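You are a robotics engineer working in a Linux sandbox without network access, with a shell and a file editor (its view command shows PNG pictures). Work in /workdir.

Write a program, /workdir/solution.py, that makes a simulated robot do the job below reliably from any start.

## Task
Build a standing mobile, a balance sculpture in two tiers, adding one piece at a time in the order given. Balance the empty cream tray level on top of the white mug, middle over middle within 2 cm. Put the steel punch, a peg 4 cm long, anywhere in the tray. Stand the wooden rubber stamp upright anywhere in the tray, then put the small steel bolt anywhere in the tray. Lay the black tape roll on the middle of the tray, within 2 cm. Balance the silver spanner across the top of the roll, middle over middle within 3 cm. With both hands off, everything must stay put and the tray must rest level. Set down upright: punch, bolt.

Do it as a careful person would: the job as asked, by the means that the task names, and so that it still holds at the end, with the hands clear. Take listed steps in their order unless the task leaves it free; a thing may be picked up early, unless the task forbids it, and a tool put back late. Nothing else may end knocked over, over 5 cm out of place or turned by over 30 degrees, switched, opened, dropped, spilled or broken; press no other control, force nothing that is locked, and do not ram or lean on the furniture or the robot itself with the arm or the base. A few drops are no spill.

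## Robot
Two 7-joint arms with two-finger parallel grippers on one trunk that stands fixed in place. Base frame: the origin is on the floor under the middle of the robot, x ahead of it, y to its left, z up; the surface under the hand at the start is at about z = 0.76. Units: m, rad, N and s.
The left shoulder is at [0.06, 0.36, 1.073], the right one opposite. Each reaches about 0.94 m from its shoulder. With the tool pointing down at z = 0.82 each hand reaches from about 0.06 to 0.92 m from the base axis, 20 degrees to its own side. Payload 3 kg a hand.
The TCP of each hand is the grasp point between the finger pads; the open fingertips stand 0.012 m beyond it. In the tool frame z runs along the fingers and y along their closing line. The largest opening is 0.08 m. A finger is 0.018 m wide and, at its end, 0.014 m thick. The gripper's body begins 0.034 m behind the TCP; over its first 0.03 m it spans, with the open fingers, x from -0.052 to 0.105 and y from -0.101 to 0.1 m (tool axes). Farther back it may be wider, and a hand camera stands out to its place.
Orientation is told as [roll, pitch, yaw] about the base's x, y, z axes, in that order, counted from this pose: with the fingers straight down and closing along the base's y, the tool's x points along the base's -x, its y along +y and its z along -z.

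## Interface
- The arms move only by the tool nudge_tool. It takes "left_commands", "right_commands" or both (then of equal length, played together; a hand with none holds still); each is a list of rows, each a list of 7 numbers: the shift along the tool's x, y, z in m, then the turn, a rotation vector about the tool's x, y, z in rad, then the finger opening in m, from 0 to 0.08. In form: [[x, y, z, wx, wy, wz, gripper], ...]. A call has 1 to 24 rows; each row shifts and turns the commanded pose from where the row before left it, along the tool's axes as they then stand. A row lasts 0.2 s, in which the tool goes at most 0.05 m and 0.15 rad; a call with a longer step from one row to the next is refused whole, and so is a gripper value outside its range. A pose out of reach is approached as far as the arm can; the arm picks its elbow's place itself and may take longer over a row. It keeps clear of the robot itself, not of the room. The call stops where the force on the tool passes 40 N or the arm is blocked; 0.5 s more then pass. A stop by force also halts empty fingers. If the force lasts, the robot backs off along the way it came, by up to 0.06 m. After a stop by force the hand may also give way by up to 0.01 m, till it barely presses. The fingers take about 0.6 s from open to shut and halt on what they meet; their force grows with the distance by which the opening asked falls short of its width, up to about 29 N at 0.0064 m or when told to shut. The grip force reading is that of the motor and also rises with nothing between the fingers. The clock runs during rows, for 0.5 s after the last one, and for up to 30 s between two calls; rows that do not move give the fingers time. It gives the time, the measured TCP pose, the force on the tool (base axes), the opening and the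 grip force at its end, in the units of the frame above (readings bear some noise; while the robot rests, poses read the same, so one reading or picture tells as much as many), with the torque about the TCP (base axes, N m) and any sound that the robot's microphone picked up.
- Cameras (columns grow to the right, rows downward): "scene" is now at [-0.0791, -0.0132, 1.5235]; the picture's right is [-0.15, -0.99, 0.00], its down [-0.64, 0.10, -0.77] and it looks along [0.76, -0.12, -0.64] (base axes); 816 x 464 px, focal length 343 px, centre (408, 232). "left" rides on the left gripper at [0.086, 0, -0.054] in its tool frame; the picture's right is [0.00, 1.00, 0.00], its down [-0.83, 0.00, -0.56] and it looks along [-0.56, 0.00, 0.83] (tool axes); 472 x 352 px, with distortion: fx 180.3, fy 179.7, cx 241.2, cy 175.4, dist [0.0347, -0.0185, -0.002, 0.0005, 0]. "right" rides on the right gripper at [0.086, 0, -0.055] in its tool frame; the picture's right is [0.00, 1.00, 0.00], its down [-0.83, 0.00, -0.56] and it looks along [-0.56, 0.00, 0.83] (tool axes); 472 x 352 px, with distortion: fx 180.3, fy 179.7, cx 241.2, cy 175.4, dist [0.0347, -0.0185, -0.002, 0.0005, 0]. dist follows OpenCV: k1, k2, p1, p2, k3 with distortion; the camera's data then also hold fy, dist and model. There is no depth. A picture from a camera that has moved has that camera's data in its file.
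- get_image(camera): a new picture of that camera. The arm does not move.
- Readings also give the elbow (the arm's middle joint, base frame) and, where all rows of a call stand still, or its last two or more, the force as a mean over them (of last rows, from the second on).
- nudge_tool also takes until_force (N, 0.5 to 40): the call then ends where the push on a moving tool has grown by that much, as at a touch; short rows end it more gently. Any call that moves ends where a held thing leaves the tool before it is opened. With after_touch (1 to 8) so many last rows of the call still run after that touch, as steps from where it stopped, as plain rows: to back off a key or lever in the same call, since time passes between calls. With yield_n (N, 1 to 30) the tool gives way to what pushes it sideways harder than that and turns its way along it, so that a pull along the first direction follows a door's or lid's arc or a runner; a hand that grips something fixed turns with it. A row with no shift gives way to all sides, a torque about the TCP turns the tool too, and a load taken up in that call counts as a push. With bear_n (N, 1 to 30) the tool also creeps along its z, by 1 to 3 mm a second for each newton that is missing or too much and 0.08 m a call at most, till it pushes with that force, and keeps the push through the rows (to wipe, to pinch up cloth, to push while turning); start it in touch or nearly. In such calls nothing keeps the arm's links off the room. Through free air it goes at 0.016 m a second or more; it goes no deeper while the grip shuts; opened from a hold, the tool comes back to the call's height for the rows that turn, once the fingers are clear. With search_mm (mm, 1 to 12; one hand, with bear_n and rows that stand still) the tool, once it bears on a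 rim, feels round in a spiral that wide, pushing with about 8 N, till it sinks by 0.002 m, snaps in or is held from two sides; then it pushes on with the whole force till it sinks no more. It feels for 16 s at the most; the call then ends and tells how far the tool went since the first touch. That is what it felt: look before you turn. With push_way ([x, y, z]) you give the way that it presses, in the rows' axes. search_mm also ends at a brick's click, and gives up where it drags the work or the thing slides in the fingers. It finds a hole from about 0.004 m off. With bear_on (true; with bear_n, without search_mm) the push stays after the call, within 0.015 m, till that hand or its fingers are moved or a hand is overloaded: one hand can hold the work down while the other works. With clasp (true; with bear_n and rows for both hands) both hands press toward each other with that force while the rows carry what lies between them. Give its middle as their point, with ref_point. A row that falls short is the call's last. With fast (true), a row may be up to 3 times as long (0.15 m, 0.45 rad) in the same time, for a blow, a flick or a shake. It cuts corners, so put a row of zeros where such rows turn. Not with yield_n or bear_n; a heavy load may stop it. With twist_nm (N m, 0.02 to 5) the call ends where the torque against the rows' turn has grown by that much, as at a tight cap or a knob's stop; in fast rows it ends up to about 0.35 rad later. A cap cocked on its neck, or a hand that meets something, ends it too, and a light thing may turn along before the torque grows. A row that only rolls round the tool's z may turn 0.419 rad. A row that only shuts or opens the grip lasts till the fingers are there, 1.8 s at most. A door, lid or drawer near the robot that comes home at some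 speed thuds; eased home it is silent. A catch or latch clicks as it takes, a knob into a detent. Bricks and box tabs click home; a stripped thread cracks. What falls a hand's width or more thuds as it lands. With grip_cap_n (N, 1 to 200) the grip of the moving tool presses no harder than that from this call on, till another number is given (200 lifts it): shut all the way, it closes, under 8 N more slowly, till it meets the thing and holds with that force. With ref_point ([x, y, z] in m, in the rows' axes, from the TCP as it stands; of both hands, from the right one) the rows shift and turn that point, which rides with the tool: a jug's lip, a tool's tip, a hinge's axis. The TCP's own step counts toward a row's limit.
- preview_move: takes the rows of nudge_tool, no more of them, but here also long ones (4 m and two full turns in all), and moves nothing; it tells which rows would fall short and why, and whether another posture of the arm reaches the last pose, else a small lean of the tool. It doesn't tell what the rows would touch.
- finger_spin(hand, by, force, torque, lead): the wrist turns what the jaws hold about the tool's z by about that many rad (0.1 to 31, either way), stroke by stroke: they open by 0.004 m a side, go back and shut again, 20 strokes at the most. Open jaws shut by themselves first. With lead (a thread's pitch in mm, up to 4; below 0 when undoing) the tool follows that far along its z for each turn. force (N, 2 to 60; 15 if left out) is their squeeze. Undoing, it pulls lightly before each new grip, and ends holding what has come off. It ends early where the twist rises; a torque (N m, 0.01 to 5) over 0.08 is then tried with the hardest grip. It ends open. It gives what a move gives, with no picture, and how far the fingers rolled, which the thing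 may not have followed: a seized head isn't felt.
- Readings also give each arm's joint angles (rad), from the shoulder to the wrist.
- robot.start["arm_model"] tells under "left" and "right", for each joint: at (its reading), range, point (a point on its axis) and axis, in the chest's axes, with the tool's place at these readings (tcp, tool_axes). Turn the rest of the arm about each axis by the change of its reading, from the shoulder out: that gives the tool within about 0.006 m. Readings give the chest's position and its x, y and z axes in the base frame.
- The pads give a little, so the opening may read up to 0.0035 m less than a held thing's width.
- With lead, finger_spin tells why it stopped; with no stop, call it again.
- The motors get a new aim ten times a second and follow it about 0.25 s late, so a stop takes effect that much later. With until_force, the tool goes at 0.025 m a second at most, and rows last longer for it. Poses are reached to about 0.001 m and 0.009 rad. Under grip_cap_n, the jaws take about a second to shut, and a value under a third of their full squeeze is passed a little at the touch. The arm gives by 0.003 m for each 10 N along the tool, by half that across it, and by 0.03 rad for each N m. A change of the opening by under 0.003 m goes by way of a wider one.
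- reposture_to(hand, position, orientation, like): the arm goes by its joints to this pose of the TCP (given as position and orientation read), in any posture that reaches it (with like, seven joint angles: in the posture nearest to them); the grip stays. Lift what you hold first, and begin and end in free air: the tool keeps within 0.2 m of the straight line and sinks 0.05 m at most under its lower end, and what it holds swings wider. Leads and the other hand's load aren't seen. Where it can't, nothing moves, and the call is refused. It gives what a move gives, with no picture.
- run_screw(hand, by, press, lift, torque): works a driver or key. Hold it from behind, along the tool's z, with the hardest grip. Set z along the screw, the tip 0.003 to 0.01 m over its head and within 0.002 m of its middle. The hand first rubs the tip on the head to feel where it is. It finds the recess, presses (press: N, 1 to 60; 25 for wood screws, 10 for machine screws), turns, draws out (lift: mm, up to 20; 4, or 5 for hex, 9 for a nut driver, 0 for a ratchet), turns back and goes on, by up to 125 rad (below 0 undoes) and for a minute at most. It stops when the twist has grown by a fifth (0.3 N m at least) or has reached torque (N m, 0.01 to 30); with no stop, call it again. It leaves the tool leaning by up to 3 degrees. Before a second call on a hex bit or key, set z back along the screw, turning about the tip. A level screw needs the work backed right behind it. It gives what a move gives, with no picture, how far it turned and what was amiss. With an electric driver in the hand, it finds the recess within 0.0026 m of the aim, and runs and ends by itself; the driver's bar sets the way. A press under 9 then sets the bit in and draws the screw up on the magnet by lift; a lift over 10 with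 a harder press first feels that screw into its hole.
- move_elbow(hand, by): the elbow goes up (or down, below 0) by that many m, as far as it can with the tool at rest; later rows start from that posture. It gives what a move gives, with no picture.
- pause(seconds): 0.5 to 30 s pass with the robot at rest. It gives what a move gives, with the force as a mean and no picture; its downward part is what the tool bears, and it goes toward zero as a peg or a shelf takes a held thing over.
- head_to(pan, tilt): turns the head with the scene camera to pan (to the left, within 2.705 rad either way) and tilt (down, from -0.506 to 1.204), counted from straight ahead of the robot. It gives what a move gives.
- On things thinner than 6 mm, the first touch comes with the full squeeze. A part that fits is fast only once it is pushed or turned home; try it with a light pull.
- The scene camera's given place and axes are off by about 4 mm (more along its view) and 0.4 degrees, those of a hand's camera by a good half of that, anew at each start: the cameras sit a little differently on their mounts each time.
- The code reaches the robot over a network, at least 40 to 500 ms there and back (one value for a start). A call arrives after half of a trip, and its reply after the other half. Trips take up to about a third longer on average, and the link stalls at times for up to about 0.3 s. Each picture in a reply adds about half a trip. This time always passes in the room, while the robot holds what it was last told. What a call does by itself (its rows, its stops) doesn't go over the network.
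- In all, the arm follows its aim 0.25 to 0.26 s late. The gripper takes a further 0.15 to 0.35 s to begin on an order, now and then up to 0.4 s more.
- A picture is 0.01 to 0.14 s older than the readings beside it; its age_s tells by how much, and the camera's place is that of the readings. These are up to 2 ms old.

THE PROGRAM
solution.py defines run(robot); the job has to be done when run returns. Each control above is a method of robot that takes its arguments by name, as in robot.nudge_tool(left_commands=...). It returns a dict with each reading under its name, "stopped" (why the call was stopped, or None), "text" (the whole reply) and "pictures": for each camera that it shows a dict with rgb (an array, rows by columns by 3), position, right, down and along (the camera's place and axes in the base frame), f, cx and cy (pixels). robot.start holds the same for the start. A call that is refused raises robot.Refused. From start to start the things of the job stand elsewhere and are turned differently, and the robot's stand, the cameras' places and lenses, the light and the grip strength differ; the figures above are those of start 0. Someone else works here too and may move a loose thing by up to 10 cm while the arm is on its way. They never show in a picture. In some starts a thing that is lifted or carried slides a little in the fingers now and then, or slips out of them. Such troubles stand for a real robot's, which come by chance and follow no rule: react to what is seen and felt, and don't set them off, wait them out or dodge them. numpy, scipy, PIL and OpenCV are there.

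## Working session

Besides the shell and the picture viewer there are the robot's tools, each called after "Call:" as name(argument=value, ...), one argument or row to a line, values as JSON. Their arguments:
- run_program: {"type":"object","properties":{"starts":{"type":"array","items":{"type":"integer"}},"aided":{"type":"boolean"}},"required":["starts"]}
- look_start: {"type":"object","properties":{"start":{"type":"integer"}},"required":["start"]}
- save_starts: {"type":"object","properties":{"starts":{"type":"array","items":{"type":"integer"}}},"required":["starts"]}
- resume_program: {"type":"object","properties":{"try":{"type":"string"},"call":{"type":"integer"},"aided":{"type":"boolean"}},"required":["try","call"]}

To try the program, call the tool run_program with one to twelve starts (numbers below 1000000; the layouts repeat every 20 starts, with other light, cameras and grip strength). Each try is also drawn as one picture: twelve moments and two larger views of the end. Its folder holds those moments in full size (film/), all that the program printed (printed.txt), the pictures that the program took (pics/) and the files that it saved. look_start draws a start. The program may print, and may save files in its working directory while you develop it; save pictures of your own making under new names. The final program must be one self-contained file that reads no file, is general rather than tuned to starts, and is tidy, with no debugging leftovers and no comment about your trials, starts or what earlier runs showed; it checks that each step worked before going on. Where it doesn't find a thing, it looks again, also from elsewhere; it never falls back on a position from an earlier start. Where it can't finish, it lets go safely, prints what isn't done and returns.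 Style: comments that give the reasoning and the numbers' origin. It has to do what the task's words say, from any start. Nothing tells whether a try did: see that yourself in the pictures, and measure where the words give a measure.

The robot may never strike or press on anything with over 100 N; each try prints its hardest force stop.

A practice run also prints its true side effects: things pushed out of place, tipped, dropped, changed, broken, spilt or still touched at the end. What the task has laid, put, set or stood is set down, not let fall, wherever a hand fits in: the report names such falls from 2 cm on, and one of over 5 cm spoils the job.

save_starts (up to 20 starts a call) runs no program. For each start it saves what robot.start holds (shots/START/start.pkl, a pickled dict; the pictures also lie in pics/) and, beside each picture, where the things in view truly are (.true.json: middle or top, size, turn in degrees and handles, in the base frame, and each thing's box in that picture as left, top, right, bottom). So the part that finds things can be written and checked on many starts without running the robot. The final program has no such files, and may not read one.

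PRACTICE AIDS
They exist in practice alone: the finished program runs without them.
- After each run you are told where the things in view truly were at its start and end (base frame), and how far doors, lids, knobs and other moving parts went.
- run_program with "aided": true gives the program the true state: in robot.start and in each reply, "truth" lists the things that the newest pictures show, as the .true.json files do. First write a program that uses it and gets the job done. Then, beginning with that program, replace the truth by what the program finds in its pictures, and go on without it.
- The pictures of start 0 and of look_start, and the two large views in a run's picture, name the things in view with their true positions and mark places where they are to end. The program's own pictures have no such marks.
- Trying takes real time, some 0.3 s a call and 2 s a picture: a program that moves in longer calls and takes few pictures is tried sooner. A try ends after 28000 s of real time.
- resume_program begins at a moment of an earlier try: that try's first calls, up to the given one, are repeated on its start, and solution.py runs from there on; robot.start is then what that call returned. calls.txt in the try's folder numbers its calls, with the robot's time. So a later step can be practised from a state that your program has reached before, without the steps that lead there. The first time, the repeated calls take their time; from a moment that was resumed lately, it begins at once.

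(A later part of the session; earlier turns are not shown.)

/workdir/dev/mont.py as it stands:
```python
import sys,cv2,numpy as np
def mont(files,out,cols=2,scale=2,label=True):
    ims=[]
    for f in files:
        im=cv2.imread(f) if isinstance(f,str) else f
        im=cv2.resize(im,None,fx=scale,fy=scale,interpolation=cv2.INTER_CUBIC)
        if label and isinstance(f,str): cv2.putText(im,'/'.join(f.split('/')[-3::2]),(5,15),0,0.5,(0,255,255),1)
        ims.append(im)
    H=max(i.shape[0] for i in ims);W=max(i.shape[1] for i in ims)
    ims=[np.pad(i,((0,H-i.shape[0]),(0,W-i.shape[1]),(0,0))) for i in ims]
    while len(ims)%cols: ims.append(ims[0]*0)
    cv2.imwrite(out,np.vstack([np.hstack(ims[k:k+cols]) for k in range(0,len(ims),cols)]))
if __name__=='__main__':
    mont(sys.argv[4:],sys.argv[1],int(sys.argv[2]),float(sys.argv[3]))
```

```bash
mkdir -p /workdir/src; cd /workdir/src; cat > a_geometry.py <<'EOF'
import itertools
from collections import namedtuple

import cv2
import numpy as np
from scipy import ndimage, optimize
from scipy.spatial.transform import Rotation

# --------------------------------------------------------------------------------------
# Frames. Every pose is a 4 x 4 matrix in the base frame; lengths in m, angles in rad.
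# --------------------------------------------------------------------------------------

BENCH_Z = 0.76                               # height of the work surface, from the brief
UP = np.array([0.0, 0.0, 1.0])
FINGERS_DOWN = np.diag([-1.0, 1.0, -1.0, 1.0])   # the tool's axes at roll = pitch = yaw = 0


def frame(position=(0, 0, 0), yaw=0.0, pitch=0.0, roll=0.0):
    pose = np.eye(4)
    cy, sy, cp, sp = np.cos(yaw), np.sin(yaw), np.cos(pitch), np.sin(pitch)
    cr, sr = np.cos(roll), np.sin(roll)
    pose[:3, :3] = [[cy * cp, cy * sp * sr - sy * cr, cy * sp * cr + sy * sr],
                    [sy * cp, sy * sp * sr + cy * cr, sy * sp * cr - cy * sr],
                    [-sp, cp * sr, cp * cr]]
    pose[:3, 3] = position
    return pose


def tool_frame(position, yaw, pitch=0.0):
    """A tool pose. A pitch above 0 lifts the camera's side of the hand."""
    return frame(position, yaw, pitch) @ FINGERS_DOWN


def inverse(pose):
    back = np.eye(4)
    back[:3, :3] = pose[:3, :3].T
    back[:3, 3] = -pose[:3, :3].T @ pose[:3, 3]
    return back


def transform(pose, points):
    return np.asarray(points, float) @ pose[:3, :3].T + pose[:3, 3]


def shifted(pose, by):
    moved = pose.copy()
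    moved[:3, 3] += by
    return moved


def at_height(pose, z):
    return shifted(pose, (z - pose[2, 3]) * UP)


def yaw_of(pose):
    """Taken from the y axis, which stays level when a tool pitches or a peg lies down."""
    return np.arctan2(-pose[..., 0, 1], pose[..., 1, 1])


def pitch_of(tool):
    return np.arctan2(tool[2, 0], -tool[2, 2])


def tilt_of(pose):
    return np.arccos(np.clip(pose[2, 2], -1, 1))


def wrap(angle):
    return (angle + np.pi) % (2 * np.pi) - np.pi


def unit(vectors):
    return vectors / np.maximum(np.linalg.norm(vectors, axis=-1, keepdims=True), 1e-9)


def heading(angle):
    return np.array([np.cos(angle), np.sin(angle), 0.0])


def apart(a, b):
    """Horizontal distance between two poses."""
    return np.linalg.norm(a[:2, 3] - b[:2, 3])


def turn_between(a, b):
    """Rotation vector from pose a to pose b, in a's axes."""
    return Rotation.from_matrix(a[:3, :3].T @ b[:3, :3]).as_rotvec()


# --------------------------------------------------------------------------------------
# The things. Each is a stack of upright prisms with a rounded-box section, in a frame
# whose origin is the middle of its underside and whose x runs along its length.
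# Overall sizes are the things' own; the inner ones were measured in close-up pictures.
# --------------------------------------------------------------------------------------

Prism = namedtuple("Prism", "half_x half_y corner z0 z1 x wall", defaults=(0.0, 0.0))


def disc(radius, z0, z1, x=0.0, wall=0.0):
    return Prism(radius, radius, radius, z0, z1, x, wall)


MUG_TOP, TRAY_FLOOR, ROLL_TOP = 0.095, 0.004, 0.048
SHAPES = {
    "mug": [disc(0.039, 0, MUG_TOP, wall=0.004),
            Prism(0.019, 0.007, 0.002, 0.02, 0.085, x=0.058)],
    "tray": [Prism(0.11, 0.095, 0.012, 0, 0.025, wall=0.004),
             Prism(0.106, 0.091, 0.008, 0, TRAY_FLOOR)],
    "punch": [Prism(0.011, 0.008, 0.0005, 0, 0.010), disc(0.005, 0.010, 0.040)],
    "stamp": [Prism(0.026, 0.013, 0.002, 0, 0.020), disc(0.007, 0.020, 0.042),
              disc(0.013, 0.042, 0.070)],
    "bolt": [disc(0.0066, 0, 0.005), disc(0.004, 0.005, 0.026)],
    "roll": [disc(0.0575, 0, ROLL_TOP, wall=0.0195)],
    "spanner": [Prism(0.065, 0.007, 0.001, 0, 0.006), disc(0.012, 0, 0.009, x=-0.075),
                disc(0.015, 0, 0.006, x=0.072)],
}
PIECES = ("punch", "stamp", "bolt", "roll", "spanner")   # what goes on the tray, in order


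def section(prism, spacing, inset=0.0):
    """Points round a prism's section, and the outward direction at each."""
    a, b = prism.half_x - inset, prism.half_y - inset
    r = max(prism.corner - inset, 1e-4)
    points, normals = [], []
    for k, (sx, sy) in enumerate(((1, 1), (-1, 1), (-1, -1), (1, -1))):
        hub = np.array([sx * (a - r), sy * (b - r)])
        n = max(1, int(round(r * np.pi / 2 / spacing)))
        for angle in (k + (np.arange(n) + 0.5) / n) * np.pi / 2:
            normals.append(heading(angle)[:2])
            points.append(hub + r * normals[-1])
        normal, along = heading((k + 1) * np.pi / 2)[:2], heading((k + 2) * np.pi / 2)[:2]
        length = 2 * ((a, b)[k % 2] - r)
        n = int(round(length / spacing))
        for step in (np.arange(n) + 0.5) / max(n, 1):
            normals.append(normal)
            points.append(hub + r * normal + step * length * along)
    return np.array(points) + [prism.x, 0], np.array(normals)


def rim_points(prisms):
    """A thing's upper and lower edges as points 5 mm apart."""
    rings = []
    for prism in prisms:
        for inset in {0.0, prism.wall}:
            ring = section(prism, 0.005, inset)[0]
            rings += [np.c_[ring, np.full(len(ring), z)] for z in (prism.z0, prism.z1)]
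    return np.vstack(rings)


RIMS = {name: rim_points(prisms) for name, prisms in SHAPES.items()}


def obstacle_points(things):
    """The things' edges, each continued down to the bench: a hand comes from above, so
    it can't use the space under an overhang."""
    points = np.vstack([transform(pose, RIMS[name]) for name, pose in things.items()]
                       + [np.zeros((0, 3))])
    cells, index = np.unique(np.round(points[:, :2] / 0.003), axis=0, return_inverse=True)
    tops = np.zeros(len(cells))
    np.maximum.at(tops, index.ravel(), points[:, 2])
    columns = np.c_[cells * 0.003, tops]
    layers = np.vstack([columns - drop * UP for drop in np.arange(0, 0.18, 0.025)])
    return layers[layers[:, 2] > BENCH_Z]


EOF
cat > b_arm.py <<'EOF'
# --------------------------------------------------------------------------------------
# The arms: what they reach, what they would touch, and how they are moved.
# --------------------------------------------------------------------------------------

HANDS = ("left", "right")
SIDE = {"left": 1.0, "right": -1.0}
SHOULDER = {hand: np.array([0.06, 0.36 * SIDE[hand], 1.073]) for hand in HANDS}
# Link lengths from robot.start["arm_model"].
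UPPER_ARM, FOREARM, WRIST_OFFSET, WRIST_BACK = 0.3266, 0.3928, 0.088, 0.207
# The last joint's range, counted toward the arm's own side, less 0.3 rad because the arm
# swings its elbow as it likes.
TWIST_RANGE = (-3.35, 1.78)
WIDE_OPEN = 0.08


def arm_posture(hand, tools):
    """Elbow-up posture for each tool pose: (reachable, stretch, twist, wrist, elbow)."""
    z_axis = tools[:, :3, 2]
    top = tools[:, :3, 3] - WRIST_BACK * z_axis
    forearm = radial = unit((top - SHOULDER[hand]) * [1, 1, 0])
    for _ in range(4):
        outward = unit(forearm - z_axis * np.sum(forearm * z_axis, 1, keepdims=True))
        wrist = top - WRIST_OFFSET * outward
        span = np.linalg.norm(wrist - SHOULDER[hand], axis=1, keepdims=True)
        line = (wrist - SHOULDER[hand]) / span
        above = unit(UP - line * line[:, 2:])
        foot = (UPPER_ARM ** 2 - FOREARM ** 2 + span ** 2) / (2 * span)
        rise = np.sqrt(np.maximum(UPPER_ARM ** 2 - foot ** 2, 0))
        elbow = SHOULDER[hand] + foot * line + rise * above
        forearm = unit(unit(wrist - elbow) - 0.2 * above)   # its axis is cranked by 12 degrees
    twist = SIDE[hand] * np.arctan2(-np.sum(outward * tools[:, :3, 1], 1),
                                    -np.sum(outward * tools[:, :3, 0], 1))
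    twist = wrap(twist - np.mean(TWIST_RANGE)) + np.mean(TWIST_RANGE)
    span = span[:, 0]
    # The arm is straight at a span of 0.719 m, and the wrist is singular where the tool
    # lines up with the forearm: stay short of both.
    reachable = ((span > 0.27) & (span < 0.705)
                 & (twist > TWIST_RANGE[0]) & (twist < TWIST_RANGE[1])
                 & (np.sum(forearm * z_axis, 1) < 0.9) & (np.sum(outward * radial, 1) > 0.6))
    return reachable, span, twist, wrist, elbow


def reaches(hand, tool):
    return bool(arm_posture(hand, tool[None])[0][0])


def hand_boxes(opening):
    """The hand as boxes (lowest corner, highest corner) in the tool frame."""
    boxes = [((-0.052, -0.101, -0.105), (0.040, 0.101, -0.034)),    # body
             ((0.030, -0.030, -0.105), (0.105, 0.030, -0.034)),     # camera and its bracket
             ((-0.055, -0.055, -0.270), (0.055, 0.055, -0.105))]    # flange and last link
    # A finger: its tip, then two steps for the slope out to its root.
    for half_width, inner, outer, z0, z1 in ((0.009, 0.0, 0.014, -0.004, 0.012),
                                             (0.010, 0.003, 0.020, -0.016, -0.004),
                                             (0.011, 0.008, 0.027, -0.034, -0.016)):
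        near, far = opening / 2 + inner, opening / 2 + outer
        boxes += [((-half_width, near, z0), (half_width, far, z1)),
                  ((-half_width, -far, z0), (half_width, -near, z1))]
    return np.array(boxes)


def box_distance(points, boxes):
    """Smallest signed distance from any of the points to any of the boxes."""
    if len(points) == 0:
        return np.inf
    middle, half = boxes.mean(1), (boxes[:, 1] - boxes[:, 0]) / 2
    over = np.abs(points[:, None] - middle) - half
    return (np.linalg.norm(np.maximum(over, 0), axis=2) + np.minimum(over.max(2), 0)).min()


def hand_clearance(tool, opening, points):
    local = transform(inverse(tool), points)
    return box_distance(local[np.abs(local[:, :2]).max(1) < 0.14], hand_boxes(opening))


def body_height(tool):
    """How far the hand's body and camera are above the bench."""
    corners = [(x, y, -0.034) for x in (-0.052, 0.105) for y in (-0.03, 0.03)]
    return transform(tool, corners)[:, 2].min() - BENCH_Z


def link_clearance(wrist, elbow, points):
    """Distance from the wrist and forearm, taken as 0.12 m thick and 0.22 m wide."""
    points = points[points[:, 2] > wrist[2] - 0.12]
    if len(points) == 0:
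        return np.inf
    along = unit(elbow - wrist)
    across = unit(np.cross(UP, along))
    local = (points - wrist) @ np.array([along, across, np.cross(along, across)]).T
    return np.linalg.norm(local - np.clip(local, [0, -0.05, 0], [FOREARM, 0.05, 0]), axis=1).min() - 0.06


class Trouble(Exception):
    """A step didn't work; the job goes on from a new look at the bench."""


class Dropped(Trouble):
    """The thing in the hand has left it."""


class Arm:
    """One arm. Each move starts from the measured pose, so errors don't add up."""

    def __init__(self, robot, hand):
        self.robot, self.hand = robot, hand
        self.opening = WIDE_OPEN
        self.read(robot.start)

    def read(self, reply):
        roll, pitch, yaw = reply[self.hand + "_orientation"]
        self.tool = frame(reply[self.hand + "_position"], yaw, pitch, roll) @ FINGERS_DOWN
        self.gap = reply[self.hand + "_finger_gap"]
        self.twist = reply[self.hand + "_joint angles"][6]

    def send(self, rows, **options):
        rows = [[float(v) for v in row] + [float(self.opening)] for row in rows]
        reply = self.robot.nudge_tool(**{self.hand + "_commands": rows}, **options)
        self.read(reply)
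        return reply["stopped"]

    def follow(self, path, step, **options):
        """Runs along path(0..1) at up to step m a row. Speeding up and slowing down over
        three rows halves the error at the end and is gentle on the load."""
        samples = [path(s) for s in np.linspace(0, 1, 25)]
        cost = np.cumsum([0] + [max(np.linalg.norm(b[:3, 3] - a[:3, 3]) / step,
                                    np.linalg.norm(turn_between(a, b)) / 0.13, 1e-6)
                                for a, b in zip(samples, samples[1:])])
        calls = int(np.ceil(cost[-1] / 20))
        for call in range(calls):
            count = int(np.ceil(cost[-1] / calls)) + 3
            speeds = np.minimum(np.minimum(np.arange(count) + 1, np.arange(count, 0, -1)), 4)
            marks = (call + np.cumsum(speeds) / speeds.sum()) / calls * cost[-1]
            rows, before, drift = [], self.tool, self.tool @ inverse(path(0))
            for k, s in enumerate(np.interp(marks, cost, np.linspace(0, 1, 25))):
                after = path(s)
                rows.append([*transform(inverse(before), after[:3, 3]), *turn_between(before, after)])
                before = after
            stopped = self.send(np.clip(rows, [-0.05] * 3 + [-0.15] * 3, [0.05] * 3 + [0.15] * 3), **options)
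            if stopped:
                return stopped
        return None

    def move(self, path, step, **options):
        """follow, for moves that should meet nothing."""
        stopped = self.follow(path, step, **options)
        if stopped:
            raise Trouble(f"the {self.hand} hand was stopped: {stopped}")
        if np.linalg.norm(self.tool[:3, 3] - path(1)[:3, 3]) > 0.012:
            raise Trouble(f"the {self.hand} hand fell short of its aim")

    def line_to(self, aim):
        start, turn = self.tool, turn_between(self.tool, aim)

        def path(s):
            pose = shifted(start, s * (aim[:3, 3] - start[:3, 3]))
            pose[:3, :3] = start[:3, :3] @ Rotation.from_rotvec(s * turn).as_matrix()
            return pose
        return path

    def arc_to(self, aim):
        """A path in polar coordinates about the shoulder: between two reachable poses it
        stays reachable, and the wrist turns the way that avoids its stop."""
        def polar(tool, twist):
            dx, dy = tool[:2, 3] - SHOULDER[self.hand][:2]
            azimuth = np.arctan2(dy, dx)
            guess = SIDE[self.hand] * twist
            turn = guess + wrap(yaw_of(tool) - azimuth - guess)
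            return np.array([np.hypot(dx, dy), azimuth, tool[2, 3], turn, pitch_of(tool)])
        start = polar(self.tool, self.twist)
        end = polar(aim, arm_posture(self.hand, aim[None])[2][0])

        def path(s):
            radius, azimuth, z, turn, pitch = start + s * (end - start)
            place = SHOULDER[self.hand] * [1, 1, 0] + radius * heading(azimuth) + z * UP
            return tool_frame(place, azimuth + turn, pitch)
        return path

    def go(self, aim, step=0.03, **options):
        self.move(self.line_to(aim), step, **options)

    def settle(self, aim):
        """Trims away the millimetre or two by which a longer move misses."""
        for _ in range(3):
            if (np.linalg.norm(self.tool[:3, 3] - aim[:3, 3]) < 0.0008
                    and np.linalg.norm(turn_between(self.tool, aim)) < 0.01):
                return
            self.go(aim, 0.01)

    def set_fingers(self, opening):
        self.opening = opening
        self.send([[0] * 6] * 2)

    def feel_down(self, depth, step, force):
        """Goes straight down by depth at most; tells whether it touched something."""
        count = int(np.ceil(depth / step))
        row = [*(self.tool[:3, :3].T @ (-depth / count * UP)), 0, 0, 0]
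        for first in range(0, count, 24):
            if self.send([row] * min(24, count - first), until_force=force):
                return True
        return False


EOF
cat > c_plan.py <<'EOF'
# --------------------------------------------------------------------------------------
# Planning: which hand takes a thing, how, and how it stands when the thing is set down.
# --------------------------------------------------------------------------------------

# height: of the TCP over the thing's underside; width: of the part between the pads;
# opening: of the fingers on the way in.
Hold = namedtuple("Hold", "height width opening")
HOLDS = {
    "tray": Hold(0.019, 0.004, 0.028),      # the wall, fingertips 3 mm over the floor
    "punch": Hold(0.028, 0.010, 0.032),     # the shank, above the foot
    "stamp": Hold(0.055, 0.026, 0.048),     # the knob's widest part
    "bolt": Hold(0.021, 0.008, 0.030),      # the shank, above the head
    "roll": Hold(0.034, 0.0195, 0.042),     # the wall: the roll is wider than the hand
    "spanner": Hold(0.0, 0.014, 0.036),     # the shaft's middle, as low as the fingers go
}
LET_GO = 0.011      # the fingers open by this much to let go: 5 mm of play on each side
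ENOUGH = 0.008      # least clearance planned for: sight is good to about 3 mm, the arm to 2
PLENTY = 0.025      # more clearance than this earns nothing
TURNS = np.arange(24) * np.pi / 12
# Upright fingers first. A leaning hand reaches farther, or under a tall neighbour.
LEANS = ((0.0,), (-0.45, -0.25, 0.25, 0.45, 0.65))

Goal = namedtuple("Goal", "pose any_yaw")
Move = namedtuple("Move", "score hand pick place goal")


def tip_depth(pitch):
    """How far the fingertips' lowest corner is under the TCP."""
    return 0.012 * np.cos(pitch) + 0.009 * abs(np.sin(pitch))


def grasps(name, pose, pitch):
    """The tool poses that hold an upright thing."""
    height = max(HOLDS[name].height, tip_depth(pitch) + 0.0015)
    own = yaw_of(pose)
    if name == "tray":      # the middle of a long wall: the shortest lever
        spots = [(0.093 * heading(own + side), own + flip)
                 for side in (-np.pi / 2, np.pi / 2) for flip in (0, np.pi)]
    elif name == "roll":    # anywhere round the wall, with either finger in the hole
        spots = [(0.0478 * heading(yaw + side), yaw) for yaw in TURNS for side in (-np.pi / 2, np.pi / 2)]
    elif name == "spanner":
        spots = [(0, own), (0, own + np.pi)]
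    else:                   # shanks and knob are round
        spots = [(0, own + yaw) for yaw in TURNS] if name == "stamp" else [(0, yaw) for yaw in TURNS]
    return [tool_frame(pose[:3, 3] + offset + height * UP, yaw, pitch) for offset, yaw in spots]


def set_downs(goal, held):
    """The tool poses that bring a thing, held at this pose in the tool frame, to the goal."""
    tool = goal.pose @ inverse(held)
    if not goal.any_yaw:
        return [tool]
    hub = frame(goal.pose[:3, 3])
    return [hub @ frame(yaw=yaw - yaw_of(tool)) @ inverse(hub) @ tool for yaw in TURNS]


class Space:
    """Rates tool poses among a set of obstacles."""

    def __init__(self, things, bench):
        self.points, self.bench, self.known = obstacle_points(things), bench, {}

    def rate(self, hand, tools, opening):
        """A score for each pose, about its clearance in m; -inf if it can't be used."""
        keys = [(hand, opening, (np.round(tool[:3], 3) + 0.0).tobytes()) for tool in tools]
        fresh = [k for k, key in enumerate(keys) if key not in self.known]
        if fresh:
            poses = np.array([tools[k] for k in fresh])
            reachable, span, twist, wrist, elbow = arm_posture(hand, poses)
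            reachable &= arm_posture(hand, poses + frame(0.1 * UP) - np.eye(4))[0]
            for i, k in enumerate(fresh):
                self.known[keys[k]] = -np.inf
                if not reachable[i]:
                    continue
                room = min(hand_clearance(poses[i], opening, self.points), body_height(poses[i]),
                           link_clearance(wrist[i], elbow[i], self.points) - 0.01)
                if room >= ENOUGH:
                    self.known[keys[k]] = min(room, PLENTY) - self.strain(poses[i], span[i], twist[i])
        return np.array([self.known[key] for key in keys])

    def strain(self, tool, span, twist):
        """What a pose loses for a stretched arm, a wrist near its stop, a leaning hand, or a
        hand over clutter of unknown height; scaled to compare with m of clearance."""
        corners = transform(tool, [(x, y, -0.034) for x in (-0.05, 0.04) for y in (-0.1, 0, 0.1)] + [(0.1, 0, -0.034)])
        low = corners[corners[:, 2] < BENCH_Z + 0.08]
        return (0.15 * max(span - 0.66, 0) + 0.15 * max(0.31 - span, 0) + 0.0005 * abs(twist + 0.4)
                + 0.012 * abs(pitch_of(tool)) + 0.0006 * np.sum(self.bench.room(low) == 0))


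def best_place(name, hand, held, goals, space):
    """The best (score, tool pose, goal) for a thing that is held, or None."""
    options = [(tool, goal) for goal in goals for tool in set_downs(goal, held)]
    scores = space.rate(hand, [tool for tool, _ in options], HOLDS[name].width + LET_GO)
    k = int(np.argmax(scores))
    return (scores[k], *options[k]) if np.isfinite(scores[k]) else None


def picks(name, pose, space, leans, hands=HANDS):
    """The usable grasps as (score, hand, tool pose), best first."""
    tools = [tool for pitch in leans for tool in grasps(name, pose, pitch)]
    found = [(score, hand, tool) for hand in hands
             for score, tool in zip(space.rate(hand, tools, HOLDS[name].opening), tools) if np.isfinite(score)]
    return sorted(found, key=lambda pick: -pick[0])


def best_move(name, pose, goals, here, there, leans=LEANS, hands=HANDS):
    """The best way to take a thing from pose (in the space here) to one of the goals (in
    the space there) in one grasp, or None."""
    best = None
    for pitches in leans:
        for score, hand, tool in picks(name, pose, here, pitches, hands):
            if best and score * 1.2 + 0.2 * PLENTY <= best.score:
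                break
            place = best_place(name, hand, inverse(tool) @ pose, goals, there)
            if place:
                # The tighter end counts most; a shorter turn of the wrist breaks ties.
                total = (min(score, place[0]) + 0.2 * (score + place[0])
                         - 0.0003 * abs(wrap(yaw_of(place[1]) - yaw_of(tool))))
                if not best or total > best.score:
                    best = Move(total, hand, tool, place[1], place[2])
        if best and best.score > 0.018:
            break
    return best


def goals_on_tray(name, things):
    """Where a piece may go, given what stands on the mug so far.

    The tray (120 g) tips when the common weight leaves the mug's rim, 39 mm from the
    middle. The roll needs the inner 57.5 mm, so the punch (45 g) stands just outside that,
    at one end, and draws the weight 20 mm off; the stamp (30 g) at the other end draws
    it back. The bolt (10 g) goes beside the punch, where the tall stamp is out of the
    hand's way. The spanner lies across the tray, so that it points at neither."""
    tray = things["tray"]
    floor = frame(tray[:3, 3] + TRAY_FLOOR * UP, yaw_of(tray))
    if name == "punch":
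        return [Goal(floor @ frame((end * 0.080, 0, 0)), True) for end in (-1, 1)]
    end = np.sign(transform(inverse(floor), things["punch"][:3, 3])[0])
    if name == "stamp":     # midway between the roll's place and the wall
        return [Goal(floor @ frame((-end * 0.082, 0, 0), yaw), False) for yaw in (-np.pi / 2, np.pi / 2)]
    if name == "bolt":
        return [Goal(floor @ frame((end * 0.060, side * 0.056, 0)), True) for side in (-1, 1)]
    if name == "roll":
        return [Goal(floor, True)]
    top = things["roll"][:3, 3] + ROLL_TOP * UP
    return [Goal(frame(top, yaw_of(tray) + side * np.pi / 2 + skew), False)
            for side in (-1, 1) for skew in (0, -0.4, 0.4)]


def goals_on_mug(mug):
    return [Goal(frame(mug[:3, 3] + MUG_TOP * UP), True)]


EOF
```

```text
(no output)
```

```bash
cd /workdir; df -h . | tail -1; python3 -c "
import cv2,numpy as np,json,pickle
np.set_printoptions(precision=2,suppress=True,linewidth=200)
def proj(p,X):
    d=X-p['position'];x=d@p['right']/(d@p['along']);y=d@p['down']/(d@p['along'])
    if 'dist' in p:
        k=p['dist'];r=x*x+y*y;s=1+k[0]*r+k[1]*r*r;x,y=x*s,y*s
    return np.stack([p['cx']+p['f']*x,p['cy']+p.get('fy',p['f'])*y],-1)
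for i in range(20):
    s=pickle.load(open(f'shots/{i}/start.pkl','rb'))
    for c in ['scene','left']:
        p=s['pictures'][c];im=p['rgb'].astype(float)
        T={t['name']:t for t in json.load(open(f'shots/{i}/pics/000_{c}.true.json'))['things'] if 'centre' in t}
        g=(im[...,1]>1.25*im[...,0])&(im[...,1]>im[...,2])
        out=[np.median(im[g],0)]
        for n,dz in (('sample tray',-0.008),('mug',-0.01),('rubber stamp',0.02),('duct tape',0)):
            if n not in T: out.append(np.zeros(3));continue
            u,v=np.round(proj(p,np.array(T[n]['centre'])+[0,0,dz])).astype(int)
            out.append(im[v-1:v+2,u-1:u+2].mean((0,1)) if 1<=u<im.shape[1]-1 and 1<=v<im.shape[0]-1 else np.zeros(3))
        print(i,c[0],*[o.astype(int) for o in out],p.get('dist'),p['cx'],p['cy'])
"
python3 dev/mont.py view/a.png 4 1 $(for i in 1 2 3 4 7 8 10 12 13 14 16 19; do echo shots/$i/pics/000_left.png; done) shots/16/pics/000_right.png shots/7/pics/000_right.png shots/8/pics/000_right.png shots/15/pics/000_right.png
```

```text
/dev/vda        252G  1.5G   80G   2% /
0 s [38 88 72] [226 224 216] [107 113 108] [52 86 68] [43 42 29] None 408.0 232.0
0 l [ 58 128 109] [254 254 254] [153 170 167] [212 175 128] [73 71 56] [ 0.03 -0.02 -0.    0.    0.  ] 241.2 175.4
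1 s [ 46 100  79] [254 252 239] [125 132 121] [106  79  46] [134 123 106] None 408.0 232.0
1 l [42 88 68] [0 0 0] [129 131 119] [201 157 113] [27 41 30] [ 0.03 -0.02 -0.    0.    0.  ] 241.2 175.4
2 s [40 83 63] [218 207 185] [94 94 82] [133  93  56] [36 34 21] None 408.0 232.0
2 l [46 94 72] [0 0 0] [178 174 161] [238 203 165] [31 61 46] [ 0.03 -0.02 -0.    0.    0.  ] 241.2 175.4
3 s [37 74 64] [180 189 184] [69 76 74] [107  85  57] [11 25 18] None 408.0 232.0
3 l [32 75 62] [0 0 0] [90 98 95] [140 114  83] [16 40 33] [ 0.03 -0.02 -0.    0.    0.  ] 241.2 175.4
4 s [45 98 74] [254 254 235] [186 184 168] [140 104  65] [37 49 31] None 408.0 232.0
4 l [44 92 70] [0 0 0] [161 160 146] [0 0 0] [17 45 32] [ 0.03 -0.02 -0.    0.    0.  ] 241.2 175.4
5 s [ 48 105  82] [254 254 252] [171 175 167] [148 112  72] [23 55 41] None 408.0 232.0
5 l [44 96 77] [0 0 0] [118 128 118] [168 134  94] [26 54 42] [ 0.03 -0.02 -0.    0.    0.  ] 241.2 175.4
6 s [39 86 70] [237 232 223] [93 95 90] [117  86  57] [20 35 24] None 408.0 232.0
6 l [38 85 71] [0 0 0] [110 115 110] [129  96  63] [12 40 32] [ 0.03 -0.02 -0.    0.    0.  ] 241.2 175.4
7 s [43 96 76] [219 224 206] [112 123 111] [58 48 25] [114 109  96] None 408.0 232.0
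7 l [45 97 78] [0 0 0] [147 151 144] [128  97  61] [41 47 34] [ 0.03 -0.02 -0.    0.    0.  ] 241.2 175.4
8 s [ 48 101  75] [254 254 231] [136 138 121] [77 57 27] [78 71 62] None 408.0 232.0
8 l [ 49 100  75] [0 0 0] [0 0 0] [122  87  49] [22 54 39] [ 0.03 -0.02 -0.    0.    0.  ] 241.2 175.4
9 s [38 88 72] [220 217 206] [91 91 87] [121  98  68] [90 85 71] None 408.0 232.0
9 l [40 87 73] [0 0 0] [118 121 117] [206 172 144] [32 52 42] [ 0.03 -0.02 -0.    0.    0.  ] 241.2 175.4
10 s [ 46 103  86] [234 235 238] [125 130 123] [156 120  89] [37 37 27] None 408.0 232.0
10 l [ 53 104  82] [0 0 0] [153 151 140] [230 192 159] [30 66 51] [ 0.03 -0.02 -0.    0.    0.  ] 241.2 175.4
11 s [42 93 76] [247 245 234] [102 107 101] [95 71 44] [102  98  83] None 408.0 232.0
11 l [45 94 75] [0 0 0] [125 129 120] [189 148 109] [74 76 62] [ 0.03 -0.02 -0.    0.    0.  ] 241.2 175.4
12 s [43 91 73] [235 236 227] [139 138 133] [102  74  46] [102  96  87] None 408.0 232.0
12 l [ 54 106  83] [0 0 0] [0 0 0] [163 115  71] [76 65 47] [ 0.03 -0.02 -0.    0.    0.  ] 241.2 175.4
13 s [47 99 75] [248 238 220] [130 127 113] [126  91  55] [86 91 75] None 408.0 232.0
13 l [ 46 100  80] [ 52 106  85] [0 0 0] [134 107  77] [28 46 35] [ 0.03 -0.02 -0.    0.    0.  ] 241.2 175.4
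14 s [33 75 60] [201 199 189] [206 206 203] [117  93  65] [11 26 19] None 408.0 232.0
14 l [ 55 106  84] [0 0 0] [145 146 133] [141  98  59] [23 55 42] [ 0.03 -0.02 -0.    0.    0.  ] 241.2 175.4
15 s [ 56 121  94] [254 254 254] [151 160 143] [179 140  90] [65 69 48] None 408.0 232.0
15 l [ 45 100  78] [0 0 0] [105 110 101] [218 186 143] [27 48 37] [ 0.03 -0.02 -0.    0.    0.  ] 241.2 175.4
16 s [36 78 62] [208 206 192] [139 140 134] [86 76 49] [94 89 75] None 408.0 232.0
16 l [ 51 102  80] [0 0 0] [0 0 0] [154 113  71] [135 122 104] [ 0.03 -0.02 -0.    0.    0.  ] 241.2 175.4
17 s [ 47 100  78] [254 254 244] [135 137 125] [123  91  57] [32 51 34] None 408.0 232.0
17 l [ 52 106  83] [0 0 0] [222 222 211] [0 0 0] [36 68 55] [ 0.03 -0.02 -0.    0.    0.  ] 241.2 175.4
18 s [35 83 68] [217 223 216] [179 187 186] [83 67 42] [103 100  89] None 408.0 232.0
18 l [44 90 74] [0 0 0] [106 110 103] [146 109  74] [30 45 35] [ 0.03 -0.02 -0.    0.    0.  ] 241.2 175.4
19 s [43 92 69] [244 237 213] [130 126 111] [65 63 39] [81 75 64] None 408.0 232.0
19 l [44 94 73] [43 90 70] [0 0 0] [174 136  90] [87 86 75] [ 0.03 -0.02 -0.    0.    0.  ] 241.2 175.4
```

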